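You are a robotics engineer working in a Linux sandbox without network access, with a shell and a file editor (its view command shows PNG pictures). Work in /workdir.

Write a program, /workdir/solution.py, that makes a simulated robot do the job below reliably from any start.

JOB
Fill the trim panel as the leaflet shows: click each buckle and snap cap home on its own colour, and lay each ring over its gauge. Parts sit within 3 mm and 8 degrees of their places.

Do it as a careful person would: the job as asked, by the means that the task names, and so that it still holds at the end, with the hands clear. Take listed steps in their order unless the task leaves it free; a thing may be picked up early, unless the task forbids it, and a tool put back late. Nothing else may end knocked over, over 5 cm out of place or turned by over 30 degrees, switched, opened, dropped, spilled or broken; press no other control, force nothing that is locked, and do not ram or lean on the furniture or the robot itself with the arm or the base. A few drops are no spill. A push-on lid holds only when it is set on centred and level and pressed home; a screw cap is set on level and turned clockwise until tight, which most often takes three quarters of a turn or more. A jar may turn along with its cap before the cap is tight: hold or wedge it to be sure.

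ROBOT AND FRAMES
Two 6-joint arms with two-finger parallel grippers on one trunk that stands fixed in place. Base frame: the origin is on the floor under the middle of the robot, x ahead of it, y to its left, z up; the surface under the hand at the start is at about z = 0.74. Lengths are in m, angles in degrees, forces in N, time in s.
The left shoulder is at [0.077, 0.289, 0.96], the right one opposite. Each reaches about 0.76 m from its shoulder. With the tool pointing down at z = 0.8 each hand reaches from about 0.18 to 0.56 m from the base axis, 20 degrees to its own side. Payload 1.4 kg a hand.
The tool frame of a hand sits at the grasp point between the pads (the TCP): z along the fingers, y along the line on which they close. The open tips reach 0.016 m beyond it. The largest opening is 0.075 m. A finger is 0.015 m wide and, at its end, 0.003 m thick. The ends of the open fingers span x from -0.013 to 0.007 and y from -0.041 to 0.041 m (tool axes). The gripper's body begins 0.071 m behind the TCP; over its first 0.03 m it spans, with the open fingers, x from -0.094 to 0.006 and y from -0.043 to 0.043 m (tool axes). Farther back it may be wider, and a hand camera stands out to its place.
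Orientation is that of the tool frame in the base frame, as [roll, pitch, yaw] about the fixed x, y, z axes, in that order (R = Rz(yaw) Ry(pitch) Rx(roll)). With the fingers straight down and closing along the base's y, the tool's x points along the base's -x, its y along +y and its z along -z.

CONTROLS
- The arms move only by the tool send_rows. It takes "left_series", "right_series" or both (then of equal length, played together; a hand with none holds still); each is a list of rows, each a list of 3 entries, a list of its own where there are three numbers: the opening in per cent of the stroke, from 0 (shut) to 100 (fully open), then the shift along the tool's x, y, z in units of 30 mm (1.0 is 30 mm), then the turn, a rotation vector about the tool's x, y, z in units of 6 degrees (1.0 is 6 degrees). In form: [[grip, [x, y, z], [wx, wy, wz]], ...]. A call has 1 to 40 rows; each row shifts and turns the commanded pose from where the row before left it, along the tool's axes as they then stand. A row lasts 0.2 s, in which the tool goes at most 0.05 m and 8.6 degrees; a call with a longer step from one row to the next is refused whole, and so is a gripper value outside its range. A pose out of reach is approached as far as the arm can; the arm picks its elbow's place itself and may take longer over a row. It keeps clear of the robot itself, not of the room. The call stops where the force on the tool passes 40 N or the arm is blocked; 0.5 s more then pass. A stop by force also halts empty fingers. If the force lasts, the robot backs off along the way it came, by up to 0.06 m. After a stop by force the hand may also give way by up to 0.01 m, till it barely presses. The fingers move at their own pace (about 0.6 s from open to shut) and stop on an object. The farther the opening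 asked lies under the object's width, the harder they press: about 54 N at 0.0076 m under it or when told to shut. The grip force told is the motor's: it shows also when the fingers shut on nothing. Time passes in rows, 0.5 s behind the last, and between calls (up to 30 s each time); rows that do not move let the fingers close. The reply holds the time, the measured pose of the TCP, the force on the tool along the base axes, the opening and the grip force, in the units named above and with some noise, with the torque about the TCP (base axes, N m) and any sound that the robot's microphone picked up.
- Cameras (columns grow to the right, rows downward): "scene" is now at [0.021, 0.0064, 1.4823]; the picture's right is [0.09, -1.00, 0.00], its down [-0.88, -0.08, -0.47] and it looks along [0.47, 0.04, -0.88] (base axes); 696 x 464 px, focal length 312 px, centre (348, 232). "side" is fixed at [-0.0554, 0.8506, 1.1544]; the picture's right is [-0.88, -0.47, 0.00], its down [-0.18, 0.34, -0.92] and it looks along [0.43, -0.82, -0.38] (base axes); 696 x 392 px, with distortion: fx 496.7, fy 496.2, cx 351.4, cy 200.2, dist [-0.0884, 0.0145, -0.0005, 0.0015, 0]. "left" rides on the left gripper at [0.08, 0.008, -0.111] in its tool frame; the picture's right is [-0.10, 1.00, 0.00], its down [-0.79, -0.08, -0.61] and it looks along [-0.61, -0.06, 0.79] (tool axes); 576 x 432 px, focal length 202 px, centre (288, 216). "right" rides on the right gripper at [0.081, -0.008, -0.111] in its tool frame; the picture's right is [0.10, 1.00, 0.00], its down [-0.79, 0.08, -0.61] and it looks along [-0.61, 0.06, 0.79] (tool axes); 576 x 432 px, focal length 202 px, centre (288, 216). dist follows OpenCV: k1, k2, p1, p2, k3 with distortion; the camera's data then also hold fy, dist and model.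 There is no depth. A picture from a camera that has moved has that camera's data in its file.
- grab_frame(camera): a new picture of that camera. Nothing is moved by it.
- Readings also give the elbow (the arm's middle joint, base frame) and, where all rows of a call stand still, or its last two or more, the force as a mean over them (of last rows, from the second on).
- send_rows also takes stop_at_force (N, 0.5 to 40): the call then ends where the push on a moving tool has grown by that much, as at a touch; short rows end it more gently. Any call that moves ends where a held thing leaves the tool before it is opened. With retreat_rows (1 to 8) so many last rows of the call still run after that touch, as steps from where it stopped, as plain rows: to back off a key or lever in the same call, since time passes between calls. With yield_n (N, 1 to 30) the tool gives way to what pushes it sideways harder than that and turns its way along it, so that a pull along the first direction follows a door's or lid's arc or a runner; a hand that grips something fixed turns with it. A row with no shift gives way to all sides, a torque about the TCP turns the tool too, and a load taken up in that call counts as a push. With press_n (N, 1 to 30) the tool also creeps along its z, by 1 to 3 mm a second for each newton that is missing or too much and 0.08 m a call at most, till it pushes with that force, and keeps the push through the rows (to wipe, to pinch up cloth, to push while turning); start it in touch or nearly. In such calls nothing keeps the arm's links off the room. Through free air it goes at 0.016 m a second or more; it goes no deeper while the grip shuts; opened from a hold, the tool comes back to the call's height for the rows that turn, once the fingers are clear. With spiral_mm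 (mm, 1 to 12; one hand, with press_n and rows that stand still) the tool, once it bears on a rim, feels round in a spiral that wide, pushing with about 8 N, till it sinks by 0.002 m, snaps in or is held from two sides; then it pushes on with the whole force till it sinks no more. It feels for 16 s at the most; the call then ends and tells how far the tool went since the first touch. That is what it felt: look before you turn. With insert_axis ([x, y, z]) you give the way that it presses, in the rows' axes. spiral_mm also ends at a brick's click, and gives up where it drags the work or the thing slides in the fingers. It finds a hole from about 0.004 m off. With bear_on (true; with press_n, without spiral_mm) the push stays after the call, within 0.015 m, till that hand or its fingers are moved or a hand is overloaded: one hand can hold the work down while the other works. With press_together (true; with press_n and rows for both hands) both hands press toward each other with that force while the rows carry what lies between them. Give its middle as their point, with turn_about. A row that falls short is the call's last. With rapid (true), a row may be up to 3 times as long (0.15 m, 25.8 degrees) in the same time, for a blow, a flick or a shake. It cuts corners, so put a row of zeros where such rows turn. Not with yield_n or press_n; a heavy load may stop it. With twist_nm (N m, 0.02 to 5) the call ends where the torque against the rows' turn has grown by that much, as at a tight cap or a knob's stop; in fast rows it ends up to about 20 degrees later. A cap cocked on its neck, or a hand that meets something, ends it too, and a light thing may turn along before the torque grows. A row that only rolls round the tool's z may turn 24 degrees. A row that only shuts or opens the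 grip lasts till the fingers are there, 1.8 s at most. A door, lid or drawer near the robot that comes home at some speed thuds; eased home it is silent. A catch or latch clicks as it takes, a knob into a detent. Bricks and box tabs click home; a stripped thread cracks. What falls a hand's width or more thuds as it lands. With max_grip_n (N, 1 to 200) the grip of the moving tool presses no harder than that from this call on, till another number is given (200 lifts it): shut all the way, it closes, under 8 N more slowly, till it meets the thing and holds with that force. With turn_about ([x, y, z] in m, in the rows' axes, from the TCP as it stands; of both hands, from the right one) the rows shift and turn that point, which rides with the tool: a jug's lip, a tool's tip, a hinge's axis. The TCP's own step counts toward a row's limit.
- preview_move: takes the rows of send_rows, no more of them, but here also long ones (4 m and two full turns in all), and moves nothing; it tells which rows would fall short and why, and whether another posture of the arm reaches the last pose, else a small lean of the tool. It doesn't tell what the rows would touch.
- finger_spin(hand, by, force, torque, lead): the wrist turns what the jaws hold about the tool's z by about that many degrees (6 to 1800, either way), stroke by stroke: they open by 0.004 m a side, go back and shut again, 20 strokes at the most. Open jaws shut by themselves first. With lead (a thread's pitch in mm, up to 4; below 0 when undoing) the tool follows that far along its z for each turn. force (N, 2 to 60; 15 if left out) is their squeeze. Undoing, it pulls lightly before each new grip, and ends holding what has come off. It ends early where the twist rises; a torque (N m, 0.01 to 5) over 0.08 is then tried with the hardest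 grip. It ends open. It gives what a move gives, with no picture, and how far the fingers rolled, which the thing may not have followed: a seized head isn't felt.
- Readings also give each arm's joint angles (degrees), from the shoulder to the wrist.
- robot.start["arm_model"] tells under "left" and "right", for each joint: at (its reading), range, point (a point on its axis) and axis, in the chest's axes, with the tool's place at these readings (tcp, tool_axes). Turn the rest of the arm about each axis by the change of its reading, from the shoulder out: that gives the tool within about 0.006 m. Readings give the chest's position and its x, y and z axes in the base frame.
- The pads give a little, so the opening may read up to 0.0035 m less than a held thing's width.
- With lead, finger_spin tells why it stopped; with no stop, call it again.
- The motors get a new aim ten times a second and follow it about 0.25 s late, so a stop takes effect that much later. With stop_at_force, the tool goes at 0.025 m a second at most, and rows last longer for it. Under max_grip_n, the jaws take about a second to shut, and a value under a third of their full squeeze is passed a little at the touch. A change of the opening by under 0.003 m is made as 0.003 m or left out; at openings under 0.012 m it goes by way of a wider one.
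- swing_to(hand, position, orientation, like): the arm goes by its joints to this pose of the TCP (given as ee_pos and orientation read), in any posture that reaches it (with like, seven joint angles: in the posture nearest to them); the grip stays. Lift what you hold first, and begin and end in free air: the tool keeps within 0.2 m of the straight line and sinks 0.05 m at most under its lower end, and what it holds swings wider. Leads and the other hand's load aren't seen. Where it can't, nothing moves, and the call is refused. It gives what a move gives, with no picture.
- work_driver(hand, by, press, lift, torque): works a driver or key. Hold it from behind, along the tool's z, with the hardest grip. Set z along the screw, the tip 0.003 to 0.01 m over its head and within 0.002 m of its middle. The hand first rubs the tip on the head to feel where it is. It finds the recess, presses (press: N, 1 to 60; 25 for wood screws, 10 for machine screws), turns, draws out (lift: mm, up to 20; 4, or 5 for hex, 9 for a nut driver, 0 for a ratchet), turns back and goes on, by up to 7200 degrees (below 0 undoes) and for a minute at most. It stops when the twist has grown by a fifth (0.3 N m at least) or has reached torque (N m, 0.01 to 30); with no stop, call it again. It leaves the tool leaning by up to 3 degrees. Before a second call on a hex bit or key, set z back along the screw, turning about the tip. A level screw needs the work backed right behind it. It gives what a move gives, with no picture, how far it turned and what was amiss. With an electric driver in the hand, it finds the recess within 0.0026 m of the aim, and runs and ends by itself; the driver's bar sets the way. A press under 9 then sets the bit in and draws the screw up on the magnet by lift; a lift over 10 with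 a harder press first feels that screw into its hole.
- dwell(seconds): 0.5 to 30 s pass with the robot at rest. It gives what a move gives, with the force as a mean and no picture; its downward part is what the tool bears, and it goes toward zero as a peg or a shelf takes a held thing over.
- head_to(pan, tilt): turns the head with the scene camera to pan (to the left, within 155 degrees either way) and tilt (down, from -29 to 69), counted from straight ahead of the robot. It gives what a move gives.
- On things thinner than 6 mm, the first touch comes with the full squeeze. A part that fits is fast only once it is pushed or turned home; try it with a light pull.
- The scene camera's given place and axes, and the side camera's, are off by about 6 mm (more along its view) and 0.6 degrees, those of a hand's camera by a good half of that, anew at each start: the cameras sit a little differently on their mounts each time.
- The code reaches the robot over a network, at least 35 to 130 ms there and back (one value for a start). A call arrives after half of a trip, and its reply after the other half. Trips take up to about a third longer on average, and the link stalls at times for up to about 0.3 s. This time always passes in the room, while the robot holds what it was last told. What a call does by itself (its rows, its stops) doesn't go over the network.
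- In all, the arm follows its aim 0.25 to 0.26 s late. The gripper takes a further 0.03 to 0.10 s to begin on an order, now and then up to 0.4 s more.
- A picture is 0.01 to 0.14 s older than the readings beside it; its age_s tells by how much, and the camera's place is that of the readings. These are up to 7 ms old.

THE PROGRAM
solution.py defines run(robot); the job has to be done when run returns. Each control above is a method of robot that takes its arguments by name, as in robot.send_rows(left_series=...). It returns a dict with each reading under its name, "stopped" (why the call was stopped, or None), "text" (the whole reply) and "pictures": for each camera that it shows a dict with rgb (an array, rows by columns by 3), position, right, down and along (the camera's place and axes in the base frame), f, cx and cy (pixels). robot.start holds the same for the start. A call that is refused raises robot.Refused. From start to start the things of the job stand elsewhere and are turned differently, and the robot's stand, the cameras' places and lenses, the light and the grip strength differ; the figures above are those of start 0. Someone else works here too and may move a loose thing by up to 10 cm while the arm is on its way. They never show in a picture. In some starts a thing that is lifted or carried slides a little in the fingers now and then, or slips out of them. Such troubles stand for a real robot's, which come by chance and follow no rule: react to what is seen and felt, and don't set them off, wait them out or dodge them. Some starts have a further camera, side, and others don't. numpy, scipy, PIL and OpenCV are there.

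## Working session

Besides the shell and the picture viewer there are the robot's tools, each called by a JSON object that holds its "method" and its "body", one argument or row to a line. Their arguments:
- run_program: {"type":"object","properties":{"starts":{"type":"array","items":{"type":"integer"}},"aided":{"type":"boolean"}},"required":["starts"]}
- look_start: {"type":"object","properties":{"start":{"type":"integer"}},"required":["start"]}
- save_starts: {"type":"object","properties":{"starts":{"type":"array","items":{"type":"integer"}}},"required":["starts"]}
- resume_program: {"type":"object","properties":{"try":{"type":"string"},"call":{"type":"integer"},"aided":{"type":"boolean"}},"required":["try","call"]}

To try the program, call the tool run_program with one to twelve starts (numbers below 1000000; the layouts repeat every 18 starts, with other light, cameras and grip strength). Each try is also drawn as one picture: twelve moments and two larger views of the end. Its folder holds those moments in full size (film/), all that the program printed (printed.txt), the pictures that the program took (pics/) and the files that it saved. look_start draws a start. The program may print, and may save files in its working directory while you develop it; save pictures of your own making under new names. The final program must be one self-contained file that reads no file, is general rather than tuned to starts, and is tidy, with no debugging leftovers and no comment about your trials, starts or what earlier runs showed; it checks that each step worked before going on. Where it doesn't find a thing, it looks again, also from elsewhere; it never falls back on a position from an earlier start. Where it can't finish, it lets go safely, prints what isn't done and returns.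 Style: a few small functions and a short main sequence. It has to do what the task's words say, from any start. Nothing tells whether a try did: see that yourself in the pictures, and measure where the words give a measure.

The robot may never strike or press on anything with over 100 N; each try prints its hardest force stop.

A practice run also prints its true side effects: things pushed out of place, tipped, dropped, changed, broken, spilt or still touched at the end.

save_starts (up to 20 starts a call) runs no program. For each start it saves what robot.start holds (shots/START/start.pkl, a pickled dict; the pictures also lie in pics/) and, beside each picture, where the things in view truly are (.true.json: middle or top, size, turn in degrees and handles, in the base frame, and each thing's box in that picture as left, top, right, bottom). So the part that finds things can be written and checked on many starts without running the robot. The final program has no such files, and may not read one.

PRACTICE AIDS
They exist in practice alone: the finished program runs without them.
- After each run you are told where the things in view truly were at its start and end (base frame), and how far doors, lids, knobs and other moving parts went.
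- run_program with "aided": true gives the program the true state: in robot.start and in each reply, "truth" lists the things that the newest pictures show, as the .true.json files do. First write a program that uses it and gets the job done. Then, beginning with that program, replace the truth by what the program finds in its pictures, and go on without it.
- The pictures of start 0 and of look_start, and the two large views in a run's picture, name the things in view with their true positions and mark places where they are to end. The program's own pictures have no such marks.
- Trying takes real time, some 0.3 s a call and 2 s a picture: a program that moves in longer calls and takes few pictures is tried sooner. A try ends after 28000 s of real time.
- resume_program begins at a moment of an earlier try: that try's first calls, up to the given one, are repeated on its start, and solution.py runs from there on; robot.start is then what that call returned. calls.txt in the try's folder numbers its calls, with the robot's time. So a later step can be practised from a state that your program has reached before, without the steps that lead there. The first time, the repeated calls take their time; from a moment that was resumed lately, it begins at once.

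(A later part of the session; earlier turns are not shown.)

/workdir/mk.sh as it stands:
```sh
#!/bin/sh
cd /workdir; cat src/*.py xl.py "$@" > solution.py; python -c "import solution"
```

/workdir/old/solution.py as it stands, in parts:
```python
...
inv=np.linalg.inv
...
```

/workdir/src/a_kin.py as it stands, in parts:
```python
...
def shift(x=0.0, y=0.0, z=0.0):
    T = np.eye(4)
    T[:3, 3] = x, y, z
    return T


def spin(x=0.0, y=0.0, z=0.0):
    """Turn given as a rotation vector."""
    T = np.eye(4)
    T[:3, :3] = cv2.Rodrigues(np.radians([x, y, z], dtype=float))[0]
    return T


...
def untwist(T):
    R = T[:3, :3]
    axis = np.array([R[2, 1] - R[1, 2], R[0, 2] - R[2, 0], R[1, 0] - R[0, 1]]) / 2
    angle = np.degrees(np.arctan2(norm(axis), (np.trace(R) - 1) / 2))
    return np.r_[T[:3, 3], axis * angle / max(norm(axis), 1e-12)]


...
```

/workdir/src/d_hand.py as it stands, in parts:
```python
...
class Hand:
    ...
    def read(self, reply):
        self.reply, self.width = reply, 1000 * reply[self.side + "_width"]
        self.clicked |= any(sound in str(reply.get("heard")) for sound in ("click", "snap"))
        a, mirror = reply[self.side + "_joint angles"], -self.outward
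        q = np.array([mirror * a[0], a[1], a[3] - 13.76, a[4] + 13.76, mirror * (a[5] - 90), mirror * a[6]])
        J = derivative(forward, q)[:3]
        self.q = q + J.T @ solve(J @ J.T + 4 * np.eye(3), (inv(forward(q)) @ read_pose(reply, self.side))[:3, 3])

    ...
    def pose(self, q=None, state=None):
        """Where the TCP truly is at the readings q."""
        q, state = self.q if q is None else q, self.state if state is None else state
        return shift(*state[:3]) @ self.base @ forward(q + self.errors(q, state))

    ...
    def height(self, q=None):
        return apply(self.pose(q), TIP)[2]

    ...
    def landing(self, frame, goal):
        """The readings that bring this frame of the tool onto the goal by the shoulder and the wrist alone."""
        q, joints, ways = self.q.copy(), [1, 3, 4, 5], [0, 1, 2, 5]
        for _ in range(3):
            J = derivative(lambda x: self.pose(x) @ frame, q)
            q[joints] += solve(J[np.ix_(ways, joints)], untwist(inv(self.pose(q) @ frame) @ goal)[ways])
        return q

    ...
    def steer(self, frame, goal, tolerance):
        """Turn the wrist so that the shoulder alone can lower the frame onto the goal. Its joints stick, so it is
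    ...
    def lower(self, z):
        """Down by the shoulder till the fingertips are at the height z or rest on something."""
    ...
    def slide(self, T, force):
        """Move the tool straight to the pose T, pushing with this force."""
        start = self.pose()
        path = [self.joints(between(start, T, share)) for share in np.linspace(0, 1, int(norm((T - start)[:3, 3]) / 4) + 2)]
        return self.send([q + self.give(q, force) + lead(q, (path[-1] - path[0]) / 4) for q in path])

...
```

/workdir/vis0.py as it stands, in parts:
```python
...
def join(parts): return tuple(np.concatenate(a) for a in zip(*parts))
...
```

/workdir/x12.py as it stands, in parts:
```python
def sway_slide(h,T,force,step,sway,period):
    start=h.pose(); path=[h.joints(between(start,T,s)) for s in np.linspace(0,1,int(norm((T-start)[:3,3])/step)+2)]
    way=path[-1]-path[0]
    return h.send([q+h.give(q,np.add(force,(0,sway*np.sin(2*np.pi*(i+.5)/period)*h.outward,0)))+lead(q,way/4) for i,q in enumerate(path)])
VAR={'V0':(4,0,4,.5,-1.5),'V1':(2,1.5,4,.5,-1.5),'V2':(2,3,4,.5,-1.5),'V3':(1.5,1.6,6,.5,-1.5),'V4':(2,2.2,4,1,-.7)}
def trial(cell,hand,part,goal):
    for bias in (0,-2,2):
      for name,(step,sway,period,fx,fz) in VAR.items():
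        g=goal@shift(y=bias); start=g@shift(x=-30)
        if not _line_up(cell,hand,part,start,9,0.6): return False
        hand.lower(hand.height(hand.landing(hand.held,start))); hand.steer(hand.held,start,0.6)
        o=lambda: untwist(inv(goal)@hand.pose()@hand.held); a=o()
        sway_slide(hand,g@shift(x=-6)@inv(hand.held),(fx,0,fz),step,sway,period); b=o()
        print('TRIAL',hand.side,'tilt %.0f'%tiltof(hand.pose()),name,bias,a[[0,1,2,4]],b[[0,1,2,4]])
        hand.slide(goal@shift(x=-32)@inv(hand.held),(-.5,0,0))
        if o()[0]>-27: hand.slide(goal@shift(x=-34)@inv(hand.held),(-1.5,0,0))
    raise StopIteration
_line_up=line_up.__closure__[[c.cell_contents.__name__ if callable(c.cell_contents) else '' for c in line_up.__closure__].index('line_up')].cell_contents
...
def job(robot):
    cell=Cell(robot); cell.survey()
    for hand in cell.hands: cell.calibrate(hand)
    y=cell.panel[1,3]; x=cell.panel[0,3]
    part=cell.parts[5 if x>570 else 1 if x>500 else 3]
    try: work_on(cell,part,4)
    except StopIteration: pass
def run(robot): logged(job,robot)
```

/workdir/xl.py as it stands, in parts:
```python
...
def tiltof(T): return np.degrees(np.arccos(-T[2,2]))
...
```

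{"method": "run_program", "body": {
  "starts": [0,1,8,13],
  "aided": true
}}

```text
start 0: the program ran to its end; ended at 350 s after 247 calls; force stops 0; side effects: tb buckle green is still touched; picture: runs/029_start0/film.png
truly, at the start (base frame, m): round ring middle [0.421, -0.311, 0.757], turned -83.0 degrees; d-shaped ring middle [0.328, -0.234, 0.757], turned -83.0 degrees; square ring middle [0.492, -0.214, 0.757], turned -83.0 degrees; triangle ring middle [0.343, -0.321, 0.757], turned -83.0 degrees; oval ring middle [0.41, -0.224, 0.757], turned -83.0 degrees; buckle tongue middle [0.41, 0.45, 0.746], turned -113.0 degrees; buckle tongue middle [0.313, 0.313, 0.746], turned -83.0 degrees; buckle tongue middle [0.557, 0.334, 0.746], turned -100.0 degrees; buckle tongue middle [0.479, 0.321, 0.746], turned -66.0 degrees; buckle tongue middle [0.317, 0.404, 0.746], turned -71.0 degrees; buckle tongue middle [0.39, 0.312, 0.746], turned -82.0 degrees; snap cap middle [0.276, 0.076, 0.745], turned -66.0 degrees; snap cap middle [0.281, -0.132, 0.745], turned 90.0 degrees; snap cap middle [0.425, -0.396, 0.745], turned 27.0 degrees; snap cap middle [0.283, 0.128, 0.745], turned 146.0 degrees; snap cap middle [0.314, 0.016, 0.745], turned 164.0 degrees
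truly, at the end (base frame, m): round ring middle [0.421, -0.311, 0.757], turned -83.0 degrees; d-shaped ring middle [0.328, -0.234, 0.757], turned -83.0 degrees; square ring middle [0.492, -0.214, 0.757], turned -83.0 degrees; triangle ring middle [0.343, -0.321, 0.757], turned -83.0 degrees; oval ring middle [0.41, -0.224, 0.757], turned -83.0 degrees; buckle tongue middle [0.41, 0.45, 0.746], turned -113.0 degrees; buckle tongue middle [0.313, 0.313, 0.746], turned -83.0 degrees; buckle tongue middle [0.557, 0.334, 0.746], turned -100.0 degrees; buckle tongue middle [0.339, 0.016, 0.761], turned -91.0 degrees; buckle tongue middle [0.317, 0.404, 0.746], turned -71.0 degrees; buckle tongue middle [0.39, 0.312, 0.746], turned -82.0 degrees; snap cap middle [0.276, 0.076, 0.745], turned -66.0 degrees; snap cap middle [0.281, -0.132, 0.745], turned 90.0 degrees; snap cap middle [0.425, -0.396, 0.745], turned 27.0 degrees; snap cap middle [0.283, 0.128, 0.745], turned 146.0 degrees; snap cap middle [0.298, 0.016, 0.745], turned 169.0 degrees
== green buckle call 26
    locate True [ 34.6 271.5  -8.   23.7] 8:92/88,51,88 52/44/33 59/49
    plan left cost 0 tilt 4 final
    pick True w 35.0/35.6 [ 1.2  0.   0.9  0.  -0.2  0. ] 9:82/88 10:86/91 11:82/85
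TRIAL left tilt 2 V0 0 [-29.3  -1.2   1.9  -1.6] [-9.2  0.   0.   0.5]
TRIAL left tilt 3 V1 0 [-29.6  -0.7   1.1   0.6] [-11.1   1.1   0.1   0.8]
TRIAL left tilt 3 V2 0 [-29.3  -0.1   0.9   0.4] [-11.8   2.1   0.2   0.9]
TRIAL left tilt 1 V3 0 [-26.6  -3.4   8.9  -0.5] [-24.3  -1.7   9.6   3. ]
TRIAL left tilt 1 V4 0 [-26.6  -3.5   8.3  -1.1] [-25.   -1.6   9.    3. ]
TRIAL left tilt 1 V0 -2 [-26.6  -4.6   8.3  -1.2] [-25.6  -3.5   9.4   3.2]
TRIAL left tilt 0 V1 -2 [-27.2  -5.5   9.2  -1.6] [-25.   -3.6   9.5   3.2]
TRIAL left tilt 1 V2 -2 [-26.1  -5.2   8.3  -1.5] [-24.   -2.9   9.3   3.3]
TRIAL left tilt 1 V3 -2 [-25.9  -6.   10.   -1.7] [-24.9  -4.6   9.8   3.3]
TRIAL left tilt 0 V4 -2 [-26.1  -5.8   9.8  -1.2] [-23.7  -3.1   9.6   2.6]
TRIAL left tilt 1 V0 2 [-26.2  -0.5   9.6  -2.3] [-26.    0.5   9.7   3. ]
TRIAL left tilt 1 V1 2 [-26.1  -2.4   9.6  -0.7] [-23.9   0.4   9.5   2.7]
TRIAL left tilt 1 V2 2 [-25.8  -2.    9.6  -1.8] [-24.    1.1   9.9   2.9]
TRIAL left tilt 1 V3 2 [-26.4  -1.7   8.9  -1.3] [-24.6  -0.3   9.3   2.9]
TRIAL left tilt 3 V4 2 [-26.3  -1.5   9.2  -2. ] [-24.1   1.3   9.8   3.3]

start 1: the program ran to its end; ended at 363 s after 246 calls; force stops 0; side effects: tb buckle red is still touched; picture: runs/029_start1/film.png
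truly, at the start (base frame, m): round ring middle [0.561, -0.463, 0.757], turned -81.0 degrees; d-shaped ring middle [0.465, -0.389, 0.757], turned -81.0 degrees; square ring middle [0.629, -0.363, 0.757], turned -81.0 degrees; triangle ring middle [0.483, -0.475, 0.757], turned -81.0 degrees; oval ring middle [0.547, -0.376, 0.757], turned -81.0 degrees; buckle tongue middle [0.497, 0.284, 0.746], turned -79.0 degrees; buckle tongue middle [0.41, 0.157, 0.746], turned -104.0 degrees; buckle tongue middle [0.689, 0.185, 0.746], turned -113.0 degrees; buckle tongue middle [0.69, 0.27, 0.746], turned -117.0 degrees; buckle tongue middle [0.405, 0.27, 0.746], turned -57.0 degrees; buckle tongue middle [0.492, 0.161, 0.746], turned -70.0 degrees; snap cap middle [0.37, 0.017, 0.745], turned 36.0 degrees; snap cap middle [0.468, 0.414, 0.745], turned 123.0 degrees; snap cap middle [0.381, -0.548, 0.745], turned -143.0 degrees; snap cap middle [0.334, 0.236, 0.745], turned 174.0 degrees; snap cap middle [0.703, -0.005, 0.745], turned -117.0 degrees
truly, at the end (base frame, m): round ring middle [0.561, -0.463, 0.757], turned -81.0 degrees; d-shaped ring middle [0.465, -0.389, 0.757], turned -81.0 degrees; square ring middle [0.629, -0.363, 0.757], turned -81.0 degrees; triangle ring middle [0.483, -0.475, 0.757], turned -81.0 degrees; oval ring middle [0.547, -0.376, 0.757], turned -81.0 degrees; buckle tongue middle [0.497, 0.284, 0.746], turned -79.0 degrees; buckle tongue middle [0.432, 0.005, 0.754], turned -90.0 degrees; buckle tongue middle [0.689, 0.185, 0.746], turned -113.0 degrees; buckle tongue middle [0.69, 0.27, 0.746], turned -117.0 degrees; buckle tongue middle [0.405, 0.27, 0.746], turned -57.0 degrees; buckle tongue middle [0.492, 0.161, 0.746], turned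 -70.0 degrees; snap cap middle [0.37, 0.017, 0.745], turned 36.0 degrees; snap cap middle [0.468, 0.414, 0.745], turned 123.0 degrees; snap cap middle [0.381, -0.548, 0.745], turned -143.0 degrees; snap cap middle [0.334, 0.236, 0.745], turned 174.0 degrees; snap cap middle [0.703, -0.005, 0.745], turned -117.0 degrees
== red buckle call 26
    locate True [-133.4  256.2   -8.1  -14. ] 8:82/97,45,97 76/64/33 82/62
    plan left cost 1 tilt 14 final
    pick False w 51.0/35.6  9:76/0
== red buckle call 37
    locate True [-163.8  314.2   -7.9   -7.9] 10:81/97,48,97 75/62/33 79/63
    plan left cost 1 tilt 14 final
    pick True w 34.9/35.6 [-0.2  0.  -0.   0.   0.1  0. ] 11:72/96
TRIAL left tilt 13 V0 0 [-29.3   0.2   0.7  -1. ] [-6.   0.3 -1.2 -0.1]
TRIAL left tilt 9 V1 0 [-29.8  -0.4  -0.4  -0.3] [-22.5  -2.   -1.2   2.6]
TRIAL left tilt 9 V2 0 [-30.3   0.7  -0.3   0. ] [-20.    4.4  -0.6   2.4]
TRIAL left tilt 9 V3 0 [-30.5  -0.1  -0.4   0.7] [-19.7   0.9  -0.6   2.2]
TRIAL left tilt 12 V4 0 [-30.2   0.3  -0.8   0.2] [-2.2  1.8 -1.8 -0.6]
TRIAL left tilt 10 V0 -2 [-30.9  -1.7  -1.4   0.7] [-20.9  -1.7  -1.4   2.3]
TRIAL left tilt 9 V1 -2 [-30.4  -2.   -0.   -0.6] [-20.8  -0.5  -1.6   2.3]
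TRIAL left tilt 10 V2 -2 [-29.7  -1.5  -0.5   1. ] [-19.3   0.2  -2.2   1.7]
TRIAL left tilt 10 V3 -2 [-30.1  -1.3   0.3   0. ] [-18.5   0.3  -1.1   2.1]
TRIAL left tilt 12 V4 -2 [-30.8  -0.8  -3.    0.5] [-1.8  2.3 -2.8 -0.2]
TRIAL left tilt 10 V0 2 [-29.9   2.3  -0.1   0.1] [-18.4   2.6  -2.1   2.2]
TRIAL left tilt 10 V1 2 [-30.6   1.8  -1.2  -0.2] [-17.9   1.6  -1.4   2.1]
TRIAL left tilt 9 V2 2 [-30.9   1.9  -1.1  -0.1] [-18.9   3.3  -1.4   2.2]
TRIAL left tilt 10 V3 2 [-31.1   2.8  -2.    0.9] [-19.7   3.2  -2.    2.3]
TRIAL left tilt 10 V4 2 [-30.    1.6   0.2  -0. ] [-10.6  13.1  -1.3   1.4]

start 8: the program ran to its end; ended at 364 s after 252 calls; force stops 0; side effects: tb buckle yellow is still touched; picture: runs/029_start8/film.png
truly, at the start (base frame, m): round ring middle [0.598, -0.441, 0.757], turned -103.0 degrees; d-shaped ring middle [0.538, -0.336, 0.757], turned -103.0 degrees; square ring middle [0.699, -0.375, 0.757], turned -103.0 degrees; triangle ring middle [0.522, -0.423, 0.757], turned -103.0 degrees; oval ring middle [0.619, -0.356, 0.757], turned -103.0 degrees; buckle tongue middle [0.548, 0.334, 0.746], turned -75.0 degrees; buckle tongue middle [0.435, 0.211, 0.746], turned -92.0 degrees; buckle tongue middle [0.747, 0.212, 0.746], turned -110.0 degrees; buckle tongue middle [0.655, 0.278, 0.746], turned -83.0 degrees; buckle tongue middle [0.447, 0.352, 0.746], turned -70.0 degrees; buckle tongue middle [0.565, 0.244, 0.746], turned -92.0 degrees; snap cap middle [0.409, -0.093, 0.745], turned -91.0 degrees; snap cap middle [0.423, -0.146, 0.745], turned -140.0 degrees; snap cap middle [0.423, -0.226, 0.745], turned -70.0 degrees; snap cap middle [0.445, 0.102, 0.745], turned 164.0 degrees; snap cap middle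 [0.404, 0.106, 0.745], turned 89.0 degrees
truly, at the end (base frame, m): round ring middle [0.598, -0.441, 0.757], turned -103.0 degrees; d-shaped ring middle [0.538, -0.336, 0.757], turned -103.0 degrees; square ring middle [0.699, -0.375, 0.757], turned -103.0 degrees; triangle ring middle [0.522, -0.423, 0.757], turned -103.0 degrees; oval ring middle [0.619, -0.356, 0.757], turned -103.0 degrees; buckle tongue middle [0.548, 0.334, 0.746], turned -75.0 degrees; buckle tongue middle [0.435, 0.211, 0.746], turned -92.0 degrees; buckle tongue middle [0.747, 0.212, 0.746], turned -110.0 degrees; buckle tongue middle [0.655, 0.278, 0.746], turned -83.0 degrees; buckle tongue middle [0.447, 0.352, 0.746], turned -70.0 degrees; buckle tongue middle [0.475, -0.22, 0.753], turned -91.0 degrees; snap cap middle [0.409, -0.093, 0.745], turned -91.0 degrees; snap cap middle [0.423, -0.146, 0.745], turned -140.0 degrees; snap cap middle [0.423, -0.226, 0.745], turned -70.0 degrees; snap cap middle [0.445, 0.102, 0.745], turned 164.0 degrees; snap cap middle [0.404, 0.106, 0.745], turned 89.0 degrees
== yellow buckle call 26
    locate True [-29.1 294.5  -7.9  -2.1] 8:93/100,54,100 70/55/30 82/62
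    plan left cost 11 tilt 14 [-173.  100.   -8.   15.]
    pick True w 35.0/35.6 [ 1.2  0.   1.1  0.  -0.2  0. ] 9:92/95 10:92/100 11:89/97
    put [-172.7   96.    -5.6   14.2]
== yellow buckle call 56
    locate True [-172.7   98.    -8.    14.2] 12:82/98,43,98 69/63/30 70/55
    plan right cost 1 tilt 16 final
    pick True w 35.0/35.6 [ 0.8  0.   1.6  0.  -0.3  0. ] 13:80/94 14:79/92 15:80/94
TRIAL right tilt 14 V0 0 [-30.4  -0.5  -0.5  -0.9] [-5.1 -1.  -0.8  0. ]
TRIAL right tilt 11 V1 0 [-30.    0.5  -0.6  -0.6] [-19.3  -0.1   0.5   2.5]
TRIAL right tilt 10 V2 0 [-29.7   0.1  -0.5  -0.6] [-21.   -1.4   0.4   3.1]
TRIAL right tilt 9 V3 0 [-29.9   0.5  -0.3  -0. ] [-22.2   1.7  -0.9   3.7]
TRIAL right tilt 11 V4 0 [-31.3   0.1  -1.5   1.8] [-19.7  -3.4  -0.7   2.8]
TRIAL right tilt 12 V0 -2 [-29.8  -2.    0.2  -0.4] [-18.4  -0.6  -0.5   2.4]
TRIAL right tilt 11 V1 -2 [-30.2  -2.2  -0.7   0.2] [-19.4  -1.    0.1   3. ]
TRIAL right tilt 11 V2 -2 [-31.2  -1.8  -1.5   0.5] [-19.7  -2.   -0.7   2.9]
TRIAL right tilt 10 V3 -2 [-29.9  -1.5  -0.8  -0.4] [-19.2   1.5   0.    2.7]
TRIAL right tilt 14 V4 -2 [-31.   -1.8  -1.4   1. ] [-2.5 -1.7 -1.6 -0.8]
TRIAL right tilt 10 V0 2 [-30.7   2.2  -1.    0.4] [-22.2   3.2  -1.4   3.3]
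TRIAL right tilt 11 V1 2 [-31.3   1.7  -1.8   0.6] [-23.1   2.7  -2.    3.4]
TRIAL right tilt 10 V2 2 [-30.4   2.2  -0.3  -0.2] [-22.5   2.6  -1.6   3.4]
TRIAL right tilt 10 V3 2 [-30.7   1.1  -1.2   0.1] [-21.1   1.6  -0.7   3.1]
TRIAL right tilt 12 V4 2 [-29.9   1.6  -0.6  -0. ] [-11.9  -1.2   0.2   1.5]

start 13: the program ran to its end; ended at 383 s after 271 calls; force stops 0; side effects: tb buckle yellow is still touched; picture: runs/029_start13/film.png
truly, at the start (base frame, m): round ring middle [0.641, -0.458, 0.757], turned -91.0 degrees; d-shaped ring middle [0.56, -0.368, 0.757], turned -91.0 degrees; square ring middle [0.725, -0.371, 0.757], turned -91.0 degrees; triangle ring middle [0.562, -0.456, 0.757], turned -91.0 degrees; oval ring middle [0.642, -0.37, 0.757], turned -91.0 degrees; buckle tongue middle [0.546, 0.346, 0.746], turned -101.0 degrees; buckle tongue middle [0.448, 0.246, 0.746], turned -100.0 degrees; buckle tongue middle [0.724, 0.191, 0.746], turned -100.0 degrees; buckle tongue middle [0.627, 0.361, 0.746], turned -85.0 degrees; buckle tongue middle [0.431, 0.352, 0.746], turned -87.0 degrees; buckle tongue middle [0.612, 0.234, 0.746], turned -100.0 degrees; snap cap middle [0.455, -0.344, 0.745], turned 48.0 degrees; snap cap middle [0.397, -0.103, 0.745], turned 92.0 degrees; snap cap middle [0.758, -0.124, 0.745], turned -60.0 degrees; snap cap middle [0.545, -0.29, 0.745], turned 156.0 degrees; snap cap middle [0.435, -0.24, 0.745], turned 73.0 degrees
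truly, at the end (base frame, m): round ring middle [0.641, -0.458, 0.757], turned -91.0 degrees; d-shaped ring middle [0.56, -0.368, 0.757], turned -91.0 degrees; square ring middle [0.725, -0.371, 0.757], turned -91.0 degrees; triangle ring middle [0.562, -0.456, 0.757], turned -91.0 degrees; oval ring middle [0.642, -0.37, 0.757], turned -91.0 degrees; buckle tongue middle [0.546, 0.346, 0.746], turned -101.0 degrees; buckle tongue middle [0.448, 0.246, 0.746], turned -100.0 degrees; buckle tongue middle [0.724, 0.191, 0.746], turned -100.0 degrees; buckle tongue middle [0.627, 0.361, 0.746], turned -85.0 degrees; buckle tongue middle [0.431, 0.352, 0.746], turned -87.0 degrees; buckle tongue middle [0.477, -0.216, 0.757], turned -90.0 degrees; snap cap middle [0.455, -0.344, 0.745], turned 48.0 degrees; snap cap middle [0.397, -0.103, 0.745], turned 92.0 degrees; snap cap middle [0.758, -0.124, 0.745], turned -60.0 degrees; snap cap middle [0.545, -0.29, 0.745], turned 156.0 degrees; snap cap middle [0.435, -0.24, 0.745], turned 73.0 degrees
== yellow buckle call 26
    locate True [ 17.7 283.9  -7.6  -9.7] 8:95/97,51,38,36,96 71/62/31 79/63/28
    plan left cost 9 tilt 24 [-173.   20.   -8.  -15.]
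    pick True w 34.9/35.6 [ 0.6  0.   0.   0.  -0.6  0. ] 9:93/94 10:93/92 11:91/95
    put [-171.    16.8   -5.1  -15.1]
== yellow buckle call 54
    locate True [-169.4   21.6   -8.   -14.8] 12:90/86,57,86 72/62/30 69/53
    plan right cost 1 tilt 4 final
    pick True w 34.9/35.6 [ 0.3  0.  -0.2  0.  -0.5  0. ] 13:67/100 14:67/98 15:67/98
TRIAL right tilt 3 V0 0 [-30.2   0.2  -0.3  -0.6] [-6.3 -0.6 -1.   0. ]
TRIAL right tilt 1 V1 0 [-29.3   0.3   0.5  -0.3] [-18.9  -1.3  -0.    2.7]
TRIAL right tilt 2 V2 0 [-29.7   0.2  -0.5  -0.6] [-19.6  -3.1  -0.3   3. ]
TRIAL right tilt 1 V3 0 [-29.8  -0.1   0.5   0.5] [-19.    0.1  -0.3   2.8]
TRIAL right tilt 3 V4 0 [-30.3  -0.1  -0.4  -0.2] [-2.2 -2.4 -1.6 -0.9]
TRIAL right tilt 2 V0 -2 [-31.   -2.6  -1.2   0.3] [-6.7 -1.1 -2.  -0.2]
TRIAL right tilt 2 V1 -2 [-31.1  -2.1  -1.6  -0.1] [-18.7  -3.7  -0.8   2.6]
TRIAL right tilt 1 V2 -2 [-30.1  -2.4   0.2  -0.1] [-5.6 -3.1 -2.   0.2]
TRIAL right tilt 2 V3 -2 [-31.7  -2.   -2.   -0.2] [-19.3  -3.   -1.2   2.6]
TRIAL right tilt 2 V4 -2 [-30.2  -2.   -1.3  -0.3] [-2.6 -3.2 -1.5 -1. ]
TRIAL right tilt 1 V0 2 [-30.    2.2   0.2  -0.3] [-20.6   1.5  -1.2   2.3]
TRIAL right tilt 1 V1 2 [-30.9   1.5  -1.7  -0.1] [-20.2   0.3  -1.2   2.5]
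TRIAL right tilt 2 V2 2 [-29.3   2.4   0.5  -1. ] [-5.9 -2.7 -0.9 -0.2]
TRIAL right tilt 1 V3 2 [-30.9   2.3  -1.3   0.5] [-18.6   0.9  -0.7   2.2]
TRIAL right tilt 3 V4 2 [-27.1   2.5   5.4  -1.2] [ 1.5  3.8  6.4 -1.7]
```

```bash
cd /workdir && python - <<'EOF'
s=open('x12.py').read()
a=s.index("VAR={"); b=s.index("    raise StopIteration")
s=s[:a]+'''VAR={'W0':(4,0,4,1,-.5,0),'W1':(4,0,4,1,0,-1.5),'W2':(4,2,4,1.5,-.5,0),'W3':(3,2.2,4,1,-.5,-2.5),'W4':(2,2.2,4,1,0,-1),'W5':(7,0,4,1,-.5,-1)}
def trial(cell,hand,part,goal):
    for bias in (0,-1.7,1.7):
      for name,(step,sway,period,fx,fz,pitch) in VAR.items():
        g=goal@shift(y=bias); start=g@shift(x=-32)@spin(y=pitch)
        if not _line_up(cell,hand,part,start,9,0.6): return False
        hand.lower(hand.height(hand.landing(hand.held,start))); hand.steer(hand.held,start,0.6)
        o=lambda: untwist(inv(goal)@hand.pose()@hand.held); a=o()
        sway_slide(hand,g@shift(x=-6)@spin(y=pitch/2)@inv(hand.held),(fx,0,fz),step,sway,period); b=o()
        open('trials.txt','a').write(' '.join(map(str,[name,bias,hand.side,'tilt %.0f'%tiltof(hand.pose()),a[[0,1,2,4]],b[[0,1,2,4]]]))+'\\n')
        hand.slide(goal@shift(x=-32)@inv(hand.held),(-.5,0,0))
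        if o()[0]>-27: hand.slide(goal@shift(x=-34)@inv(hand.held),(-1.5,0,0))
'''+s[b:]
s=s.replace("5 if x>570 else 1 if x>500 else 3","(5 if cell.robot.start['left_ee_pos'][0]*1e4%2<1 else 2) if x>570 else 1 if x>500 else 0")
s=s.replace("def run(robot): logged","import builtins\ndef print(*a,**k): builtins.print(*a,file=open('out.txt','a'))\ndef run(robot): logged")
open('x12.py','w').write(s)
EOF
./mk.sh x12.py; python -c "import solution"
```

```text
(no output)
```

{"method": "run_program", "body": {
  "starts": [0,1,8,13,9,15],
  "aided": true
}}

```text
start 0: the program ran to its end; ended at 835 s after 626 calls; force stops 14, the hardest at 53 N; side effects: none; picture: runs/030_start0/film.png
truly, at the start (base frame, m): round ring middle [0.421, -0.311, 0.757], turned -83.0 degrees; d-shaped ring middle [0.328, -0.234, 0.757], turned -83.0 degrees; square ring middle [0.492, -0.214, 0.757], turned -83.0 degrees; triangle ring middle [0.343, -0.321, 0.757], turned -83.0 degrees; oval ring middle [0.41, -0.224, 0.757], turned -83.0 degrees; buckle tongue middle [0.41, 0.45, 0.746], turned -113.0 degrees; buckle tongue middle [0.313, 0.313, 0.746], turned -83.0 degrees; buckle tongue middle [0.557, 0.334, 0.746], turned -100.0 degrees; buckle tongue middle [0.479, 0.321, 0.746], turned -66.0 degrees; buckle tongue middle [0.317, 0.404, 0.746], turned -71.0 degrees; buckle tongue middle [0.39, 0.312, 0.746], turned -82.0 degrees; snap cap middle [0.276, 0.076, 0.745], turned -66.0 degrees; snap cap middle [0.281, -0.132, 0.745], turned 90.0 degrees; snap cap middle [0.425, -0.396, 0.745], turned 27.0 degrees; snap cap middle [0.283, 0.128, 0.745], turned 146.0 degrees; snap cap middle [0.314, 0.016, 0.745], turned 164.0 degrees
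truly, at the end (base frame, m): round ring middle [0.421, -0.311, 0.757], turned -83.0 degrees; d-shaped ring middle [0.328, -0.234, 0.757], turned -83.0 degrees; square ring middle [0.492, -0.214, 0.757], turned -83.0 degrees; triangle ring middle [0.343, -0.321, 0.757], turned -83.0 degrees; oval ring middle [0.41, -0.224, 0.757], turned -83.0 degrees; buckle tongue middle [0.355, 0.215, 0.754], turned -90.0 degrees; buckle tongue middle [0.313, 0.313, 0.746], turned -83.0 degrees; buckle tongue middle [0.557, 0.334, 0.746], turned -100.0 degrees; buckle tongue middle [0.479, 0.321, 0.746], turned -66.0 degrees; buckle tongue middle [0.317, 0.404, 0.746], turned -71.0 degrees; buckle tongue middle [0.39, 0.312, 0.746], turned -82.0 degrees; snap cap middle [0.276, 0.076, 0.745], turned -66.0 degrees; snap cap middle [0.281, -0.132, 0.745], turned 90.0 degrees; snap cap middle [0.425, -0.396, 0.745], turned 27.0 degrees; snap cap middle [0.283, 0.128, 0.745], turned 146.0 degrees; snap cap middle [0.314, 0.016, 0.745], turned 164.0 degrees

start 1: the program ran to its end; ended at 360 s after 260 calls; force stops 0; side effects: tb buckle red is still touched; picture: runs/030_start1/film.png
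truly, at the start (base frame, m): round ring middle [0.561, -0.463, 0.757], turned -81.0 degrees; d-shaped ring middle [0.465, -0.389, 0.757], turned -81.0 degrees; square ring middle [0.629, -0.363, 0.757], turned -81.0 degrees; triangle ring middle [0.483, -0.475, 0.757], turned -81.0 degrees; oval ring middle [0.547, -0.376, 0.757], turned -81.0 degrees; buckle tongue middle [0.497, 0.284, 0.746], turned -79.0 degrees; buckle tongue middle [0.41, 0.157, 0.746], turned -104.0 degrees; buckle tongue middle [0.689, 0.185, 0.746], turned -113.0 degrees; buckle tongue middle [0.69, 0.27, 0.746], turned -117.0 degrees; buckle tongue middle [0.405, 0.27, 0.746], turned -57.0 degrees; buckle tongue middle [0.492, 0.161, 0.746], turned -70.0 degrees; snap cap middle [0.37, 0.017, 0.745], turned 36.0 degrees; snap cap middle [0.468, 0.414, 0.745], turned 123.0 degrees; snap cap middle [0.381, -0.548, 0.745], turned -143.0 degrees; snap cap middle [0.334, 0.236, 0.745], turned 174.0 degrees; snap cap middle [0.703, -0.005, 0.745], turned -117.0 degrees
truly, at the end (base frame, m): round ring middle [0.561, -0.463, 0.757], turned -81.0 degrees; d-shaped ring middle [0.465, -0.389, 0.757], turned -81.0 degrees; square ring middle [0.629, -0.363, 0.757], turned -81.0 degrees; triangle ring middle [0.483, -0.475, 0.757], turned -81.0 degrees; oval ring middle [0.547, -0.376, 0.757], turned -81.0 degrees; buckle tongue middle [0.497, 0.284, 0.746], turned -79.0 degrees; buckle tongue middle [0.43, 0.001, 0.754], turned -90.0 degrees; buckle tongue middle [0.689, 0.185, 0.746], turned -113.0 degrees; buckle tongue middle [0.69, 0.27, 0.746], turned -117.0 degrees; buckle tongue middle [0.405, 0.27, 0.746], turned -57.0 degrees; buckle tongue middle [0.492, 0.161, 0.746], turned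 -70.0 degrees; snap cap middle [0.37, 0.017, 0.745], turned 36.0 degrees; snap cap middle [0.468, 0.414, 0.745], turned 123.0 degrees; snap cap middle [0.381, -0.548, 0.745], turned -143.0 degrees; snap cap middle [0.334, 0.236, 0.745], turned 174.0 degrees; snap cap middle [0.703, -0.005, 0.745], turned -117.0 degrees

start 8: the program ran to its end; ended at 691 s after 557 calls; force stops 0; side effects: tb buckle white is still touched; picture: runs/030_start8/film.png
truly, at the start (base frame, m): round ring middle [0.598, -0.441, 0.757], turned -103.0 degrees; d-shaped ring middle [0.538, -0.336, 0.757], turned -103.0 degrees; square ring middle [0.699, -0.375, 0.757], turned -103.0 degrees; triangle ring middle [0.522, -0.423, 0.757], turned -103.0 degrees; oval ring middle [0.619, -0.356, 0.757], turned -103.0 degrees; buckle tongue middle [0.548, 0.334, 0.746], turned -75.0 degrees; buckle tongue middle [0.435, 0.211, 0.746], turned -92.0 degrees; buckle tongue middle [0.747, 0.212, 0.746], turned -110.0 degrees; buckle tongue middle [0.655, 0.278, 0.746], turned -83.0 degrees; buckle tongue middle [0.447, 0.352, 0.746], turned -70.0 degrees; buckle tongue middle [0.565, 0.244, 0.746], turned -92.0 degrees; snap cap middle [0.409, -0.093, 0.745], turned -91.0 degrees; snap cap middle [0.423, -0.146, 0.745], turned -140.0 degrees; snap cap middle [0.423, -0.226, 0.745], turned -70.0 degrees; snap cap middle [0.445, 0.102, 0.745], turned 164.0 degrees; snap cap middle [0.404, 0.106, 0.745], turned 89.0 degrees
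truly, at the end (base frame, m): round ring middle [0.598, -0.441, 0.757], turned -103.0 degrees; d-shaped ring middle [0.538, -0.336, 0.757], turned -103.0 degrees; square ring middle [0.699, -0.375, 0.757], turned -103.0 degrees; triangle ring middle [0.522, -0.423, 0.757], turned -103.0 degrees; oval ring middle [0.619, -0.356, 0.757], turned -103.0 degrees; buckle tongue middle [0.548, 0.334, 0.746], turned -75.0 degrees; buckle tongue middle [0.435, 0.211, 0.746], turned -92.0 degrees; buckle tongue middle [0.487, -0.013, 0.757], turned -94.0 degrees; buckle tongue middle [0.655, 0.278, 0.746], turned -83.0 degrees; buckle tongue middle [0.447, 0.352, 0.746], turned -70.0 degrees; buckle tongue middle [0.565, 0.244, 0.746], turned -92.0 degrees; snap cap middle [0.409, -0.093, 0.745], turned -91.0 degrees; snap cap middle [0.423, -0.146, 0.745], turned -140.0 degrees; snap cap middle [0.423, -0.226, 0.745], turned -70.0 degrees; snap cap middle [0.445, 0.102, 0.745], turned 164.0 degrees; snap cap middle [0.432, -0.012, 0.745], turned -141.0 degrees

start 13: the program ran to its end; ended at 443 s after 320 calls; force stops 0; side effects: tb buckle yellow is still touched; picture: runs/030_start13/film.png
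truly, at the start (base frame, m): round ring middle [0.641, -0.458, 0.757], turned -91.0 degrees; d-shaped ring middle [0.56, -0.368, 0.757], turned -91.0 degrees; square ring middle [0.725, -0.371, 0.757], turned -91.0 degrees; triangle ring middle [0.562, -0.456, 0.757], turned -91.0 degrees; oval ring middle [0.642, -0.37, 0.757], turned -91.0 degrees; buckle tongue middle [0.546, 0.346, 0.746], turned -101.0 degrees; buckle tongue middle [0.448, 0.246, 0.746], turned -100.0 degrees; buckle tongue middle [0.724, 0.191, 0.746], turned -100.0 degrees; buckle tongue middle [0.627, 0.361, 0.746], turned -85.0 degrees; buckle tongue middle [0.431, 0.352, 0.746], turned -87.0 degrees; buckle tongue middle [0.612, 0.234, 0.746], turned -100.0 degrees; snap cap middle [0.455, -0.344, 0.745], turned 48.0 degrees; snap cap middle [0.397, -0.103, 0.745], turned 92.0 degrees; snap cap middle [0.758, -0.124, 0.745], turned -60.0 degrees; snap cap middle [0.545, -0.29, 0.745], turned 156.0 degrees; snap cap middle [0.435, -0.24, 0.745], turned 73.0 degrees
truly, at the end (base frame, m): round ring middle [0.641, -0.458, 0.757], turned -91.0 degrees; d-shaped ring middle [0.56, -0.368, 0.757], turned -91.0 degrees; square ring middle [0.725, -0.371, 0.757], turned -91.0 degrees; triangle ring middle [0.562, -0.456, 0.757], turned -91.0 degrees; oval ring middle [0.642, -0.37, 0.757], turned -91.0 degrees; buckle tongue middle [0.546, 0.346, 0.746], turned -101.0 degrees; buckle tongue middle [0.448, 0.246, 0.746], turned -100.0 degrees; buckle tongue middle [0.724, 0.191, 0.746], turned -100.0 degrees; buckle tongue middle [0.627, 0.361, 0.746], turned -85.0 degrees; buckle tongue middle [0.431, 0.352, 0.746], turned -87.0 degrees; buckle tongue middle [0.48, -0.216, 0.754],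 turned -89.0 degrees; snap cap middle [0.455, -0.344, 0.745], turned 48.0 degrees; snap cap middle [0.397, -0.103, 0.745], turned 92.0 degrees; snap cap middle [0.758, -0.124, 0.745], turned -60.0 degrees; snap cap middle [0.545, -0.29, 0.745], turned 156.0 degrees; snap cap middle [0.435, -0.24, 0.745], turned 73.0 degrees

start 9: the program ran to its end; ended at 394 s after 275 calls; force stops 0; side effects: tb buckle yellow is still touched; picture: runs/030_start9/film.png
truly, at the start (base frame, m): round ring middle [0.529, -0.491, 0.757], turned -110.0 degrees; d-shaped ring middle [0.48, -0.38, 0.757], turned -110.0 degrees; square ring middle [0.636, -0.436, 0.757], turned -110.0 degrees; triangle ring middle [0.455, -0.465, 0.757], turned -110.0 degrees; oval ring middle [0.558, -0.408, 0.757], turned -110.0 degrees; buckle tongue middle [0.559, 0.247, 0.746], turned -68.0 degrees; buckle tongue middle [0.467, 0.203, 0.746], turned -105.0 degrees; buckle tongue middle [0.619, 0.178, 0.746], turned -112.0 degrees; buckle tongue middle [0.712, 0.183, 0.746], turned -93.0 degrees; buckle tongue middle [0.449, 0.287, 0.746], turned -88.0 degrees; buckle tongue middle [0.547, 0.185, 0.746], turned -93.0 degrees; snap cap middle [0.438, 0.018, 0.745], turned 46.0 degrees; snap cap middle [0.587, 0.392, 0.745], turned -171.0 degrees; snap cap middle [0.437, -0.191, 0.745], turned 89.0 degrees; snap cap middle [0.426, -0.05, 0.745], turned 67.0 degrees; snap cap middle [0.418, 0.118, 0.745], turned 81.0 degrees
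truly, at the end (base frame, m): round ring middle [0.529, -0.491, 0.757], turned -110.0 degrees; d-shaped ring middle [0.48, -0.38, 0.757], turned -110.0 degrees; square ring middle [0.636, -0.436, 0.757], turned -110.0 degrees; triangle ring middle [0.455, -0.465, 0.757], turned -110.0 degrees; oval ring middle [0.558, -0.408, 0.757], turned -110.0 degrees; buckle tongue middle [0.559, 0.247, 0.746], turned -68.0 degrees; buckle tongue middle [0.467, 0.203, 0.746], turned -105.0 degrees; buckle tongue middle [0.619, 0.178, 0.746], turned -112.0 degrees; buckle tongue middle [0.712, 0.183, 0.746], turned -93.0 degrees; buckle tongue middle [0.449, 0.287, 0.746], turned -88.0 degrees; buckle tongue middle [0.475, -0.265, 0.753], turned -90.0 degrees; snap cap middle [0.438, 0.018, 0.745], turned 46.0 degrees; snap cap middle [0.587, 0.392, 0.745], turned -171.0 degrees; snap cap middle [0.437, -0.191, 0.745], turned 89.0 degrees; snap cap middle [0.426, -0.05, 0.745], turned 67.0 degrees; snap cap middle [0.418, 0.118, 0.745], turned 81.0 degrees

start 15: the program ran to its end; ended at 455 s after 367 calls; force stops 1, the hardest at 40 N; side effects: tb buckle white is still touched; picture: runs/030_start15/film.png
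truly, at the start (base frame, m): round ring middle [0.644, -0.362, 0.757], turned -58.0 degrees; d-shaped ring middle [0.527, -0.331, 0.757], turned -58.0 degrees; square ring middle [0.668, -0.244, 0.757], turned -58.0 degrees; triangle ring middle [0.577, -0.404, 0.757], turned -58.0 degrees; oval ring middle [0.597, -0.287, 0.757], turned -58.0 degrees; buckle tongue middle [0.548, 0.393, 0.746], turned -90.0 degrees; buckle tongue middle [0.473, 0.342, 0.746], turned -83.0 degrees; buckle tongue middle [0.672, 0.341, 0.746], turned -87.0 degrees; buckle tongue middle [0.719, 0.418, 0.746], turned -116.0 degrees; buckle tongue middle [0.466, 0.463, 0.746], turned -80.0 degrees; buckle tongue middle [0.547, 0.335, 0.746], turned -93.0 degrees; snap cap middle [0.438, -0.131, 0.745], turned 168.0 degrees; snap cap middle [0.442, 0.154, 0.745], turned 53.0 degrees; snap cap middle [0.419, -0.186, 0.745], turned 38.0 degrees; snap cap middle [0.448, 0.217, 0.745], turned -123.0 degrees; snap cap middle [0.752, 0.255, 0.745], turned -110.0 degrees
truly, at the end (base frame, m): round ring middle [0.644, -0.362, 0.757], turned -58.0 degrees; d-shaped ring middle [0.527, -0.331, 0.757], turned -58.0 degrees; square ring middle [0.668, -0.244, 0.757], turned -58.0 degrees; triangle ring middle [0.577, -0.404, 0.757], turned -58.0 degrees; oval ring middle [0.597, -0.287, 0.757], turned -58.0 degrees; buckle tongue middle [0.548, 0.393, 0.746], turned -90.0 degrees; buckle tongue middle [0.473, 0.342, 0.746], turned -83.0 degrees; buckle tongue middle [0.474, 0.086, 0.753], turned -90.0 degrees; buckle tongue middle [0.719, 0.418, 0.746], turned -116.0 degrees; buckle tongue middle [0.466, 0.463, 0.746], turned -80.0 degrees; buckle tongue middle [0.547, 0.335, 0.746],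 turned -93.0 degrees; snap cap middle [0.438, -0.131, 0.745], turned 168.0 degrees; snap cap middle [0.442, 0.154, 0.745], turned 53.0 degrees; snap cap middle [0.419, -0.186, 0.745], turned 38.0 degrees; snap cap middle [0.448, 0.217, 0.745], turned -123.0 degrees; snap cap middle [0.752, 0.255, 0.745], turned -110.0 degrees
```

```bash
cd /workdir; for d in runs/030_*; do echo $d $(head -1 $d/trials.txt | cut -d' ' -f3-5) $(ls -l --time-style=full-iso $d/ck0026.pkl $d/log.pkl | awk '{print substr($7,1,8)}'); python - $d <<'EOF'
import sys,re,collections
r=collections.defaultdict(list)
for l in open(sys.argv[1]+'/trials.txt'):
    a,b=[list(map(float,x.split())) for x in re.findall(r'\[(.*?)\]',l)]
    r[l.split()[0]].append('%4.1f/%4.1f>%5.1f z%4.1f p%4.1f'%(a[2],a[3],b[0],b[2],b[3]))
for k,v in r.items(): print('  ',k,' | '.join(v))
EOF
done
```

```text
runs/030_start0 left tilt 5 19:46:29 19:57:58
   W0  0.3/-0.8> -4.4 z 0.0 p-0.7 |  3.2/-0.5> -6.6 z 0.0 p-0.1 |  0.3/-0.6> -4.1 z 0.1 p-0.6 |  3.2/ 3.0> -8.8 z 2.9 p 1.3 |  4.0/ 2.8> -9.9 z 3.8 p 1.6
   W1 20.1/ 2.7>-16.4 z17.7 p 2.0 |  0.3/-1.6>-10.9 z-0.1 p-0.2 |  0.5/-1.4> -2.7 z-0.2 p-1.7 |  8.1/-1.0>-10.0 z 0.9 p-0.4 |  0.5/ 2.5> -5.9 z 0.5 p-0.8
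   W2  3.4/ 4.7>-14.0 z 3.4 p 1.6 | -0.9/ 0.2> -7.1 z-0.3 p-0.1 |  0.7/ 0.3> -3.6 z-0.2 p-0.6 |  0.9/ 0.7> -3.8 z 0.3 p-0.5
   W3  9.9/-2.7>-23.8 z 6.2 p 2.0 |  3.6/-3.3> -5.5 z-0.7 p-1.6 |  0.4/-1.8> -4.7 z 0.2 p-1.4 |  0.7/ 1.2> -7.1 z 0.8 p-0.7
   W4  0.5/-7.2> -5.2 z 0.6 p-0.5 |  0.3/-1.3> -6.0 z-0.8 p-0.9 |  0.5/-0.7> -5.9 z-0.2 p-0.5
   W5 -0.1/-1.2> -2.4 z 0.1 p-1.3 | -0.1/-0.8> -6.5 z-0.7 p-0.7
runs/030_start1 left tilt 13 19:46:47 19:51:40
   W0 -0.2/-1.3> -1.4 z-0.3 p-1.1 | -0.2/ 0.3>-22.9 z-2.0 p 2.8 |  0.2/-1.2> -0.4 z-2.2 p-1.5
   W1 -0.0/-1.2> -1.6 z-0.5 p-1.6 | -1.6/-1.5>-22.6 z-2.6 p 1.7 | -1.4/-1.7> -1.2 z-2.0 p-2.1
   W2 -0.5/-0.0> -2.5 z-0.6 p-0.9 | -1.8/ 0.2> -3.3 z-2.2 p-0.8 | -1.8/ 0.8> -0.0 z-2.2 p-1.1
   W3  0.6/-4.0> -0.9 z-1.9 p-2.3 | -0.4/-2.8> -2.1 z-2.8 p-2.1 | -1.8/-3.2> -2.9 z-2.4 p-2.2
   W4 -1.0/-0.6> -3.8 z-1.2 p-1.1 |  0.5/-0.8> -8.7 z-1.7 p-0.1 | -1.5/-0.2>-22.8 z-1.9 p 2.5
   W5 -0.2/-1.0>-22.6 z-1.9 p 1.8 | -0.0/-1.4>-22.4 z-2.7 p 1.9 | -1.0/-1.3> -0.6 z-2.2 p-1.6
runs/030_start13 right tilt 4 19:46:24 19:52:26
   W0 -1.2/-1.5> -1.3 z-1.5 p-1.3 |  0.0/-0.2> -3.2 z-2.9 p-1.2 |  0.1/-0.4>-21.7 z-2.3 p 3.2
   W1 -0.9/-1.5> -1.4 z-1.6 p-2.0 | -0.3/-1.9> -0.4 z-2.2 p-2.3 | -0.9/-1.7>-18.6 z-1.7 p 1.6
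   W2 -1.2/-0.8> -1.2 z-2.5 p-1.3 | -0.2/-0.2> -0.2 z-2.7 p-1.5 | -2.6/ 0.3> -0.6 z-2.6 p-1.4
   W3 -1.0/-2.7> -3.0 z-2.5 p-2.0 |  0.5/-2.6> -2.7 z-2.1 p-2.2 | -2.4/-2.6> -4.0 z-3.0 p-1.7
   W4  0.5/-1.1> -4.5 z-2.6 p-1.4 | -1.5/-1.4> -1.2 z-2.4 p-1.9 | -2.3/-0.5>-19.4 z-1.6 p 2.7
   W5 -1.8/-0.8> -0.8 z-1.8 p-2.0 | -2.4/-0.3> -0.8 z-3.0 p-1.9 | -2.4/-0.6>-20.3 z-2.1 p 2.6
runs/030_start15 left tilt 34 19:46:23 19:52:56
   W0 -0.3/-0.5> -2.6 z-0.5 p-1.0 | -0.6/ 0.4>-29.8 z-2.9 p 4.1 | -1.9/-0.2>-18.9 z-2.3 p 2.3
   W1 -0.9/-1.8> -3.5 z-0.7 p-1.9 | -0.5/-1.9>-20.2 z-1.8 p 1.2 |  0.8/-1.5> -4.2 z-0.9 p-1.4
   W2 -1.2/-0.3>-17.1 z-1.4 p 2.0 | -2.1/ 0.6>-19.9 z-1.7 p 2.4 | -0.7/ 0.5> -3.2 z-0.8 p-0.6
   W3 -1.4/-5.4>-19.0 z-1.5 p 1.1 |  0.4/-6.0>-10.7 z-0.3 p-0.4 |  0.5/-2.5> -4.7 z-2.2 p-1.6
   W4 -1.9/ 1.8>-29.5 z-3.4 p 3.2 | -2.3/ 1.6>-25.5 z-1.6 p 2.2 |  0.4/-1.1> -5.2 z-0.5 p-0.8
   W5 -1.7/-0.5>-29.9 z-3.2 p 3.7 | -1.2/-1.1>-29.7 z-3.3 p 3.5 | -1.8/-0.3>-14.5 z-1.2 p 1.3
runs/030_start8 left tilt 35 19:46:28 19:56:30
   W0  0.6/-2.3> -3.2 z-0.1 p-1.2 |  3.3/ 0.7>-21.3 z 3.8 p 1.9 |  6.6/-1.1> -4.8 z 8.7 p-1.1
   W1  0.5/-1.6>-22.7 z 0.6 p 1.1 |  0.8/ 2.5>-23.3 z 0.7 p 1.8 | -0.1/ 1.4>-28.5 z-1.3 p 1.8
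   W2  0.6/ 0.7>-23.6 z 0.3 p 2.6 | -0.3/ 1.8>-22.8 z-1.0 p 2.0 |  7.5/ 3.1> -6.3 z 9.6 p-0.9
   W3  0.8/-4.2> -2.3 z 1.0 p-2.3 |  0.2/-1.9> -7.5 z-0.2 p-1.4 |  2.4/-0.3> -9.8 z 8.4 p-2.1
   W4  0.1/ 0.5> -5.6 z-0.3 p-0.9 |  1.8/-1.2> -4.3 z 1.6 p-1.1 |  3.3/-3.3> -4.8 z 9.4 p-1.8
   W5  0.4/-2.0> -0.9 z-0.2 p-1.9 |  7.5/ 2.3> -8.0 z 6.8 p-0.9 |  3.2/ 0.8>-23.7 z 2.9 p 0.6
runs/030_start9 right tilt 4 19:46:54 19:52:04
   W0 -0.3/-0.6> -1.8 z-1.0 p-1.2 | -1.8/ 0.1>  0.2 z-1.8 p-1.1 | -0.8/ 0.2>-19.5 z-0.2 p 2.8
   W1 -0.7/-1.7> -0.5 z-1.2 p-2.1 | -0.8/-0.8>  1.1 z-1.1 p-2.1 | -1.2/-1.0> -2.7 z-1.7 p-1.6
   W2 -0.2/ 0.6> -0.0 z-1.2 p-1.1 | -1.4/ 0.1>  0.5 z-1.5 p-1.3 | -1.2/ 0.2> -2.6 z-0.9 p-0.8
   W3 -0.9/-2.4> -0.5 z-1.4 p-2.3 | -4.1/-1.3>-32.3 z-2.5 p 4.5 | -0.8/-2.3> -3.9 z-1.5 p-2.1
   W4 -0.9/-0.5> -0.3 z-1.1 p-1.3 | -2.0/-1.0> -0.2 z-1.7 p-1.6 | -0.3/-1.1> -1.7 z-1.1 p-1.3
   W5 -0.9/-0.9>  0.3 z-1.4 p-1.6 | -0.8/-0.5>  0.5 z-1.6 p-2.0 | -1.7/-0.6>-18.3 z-0.4 p 2.2
```

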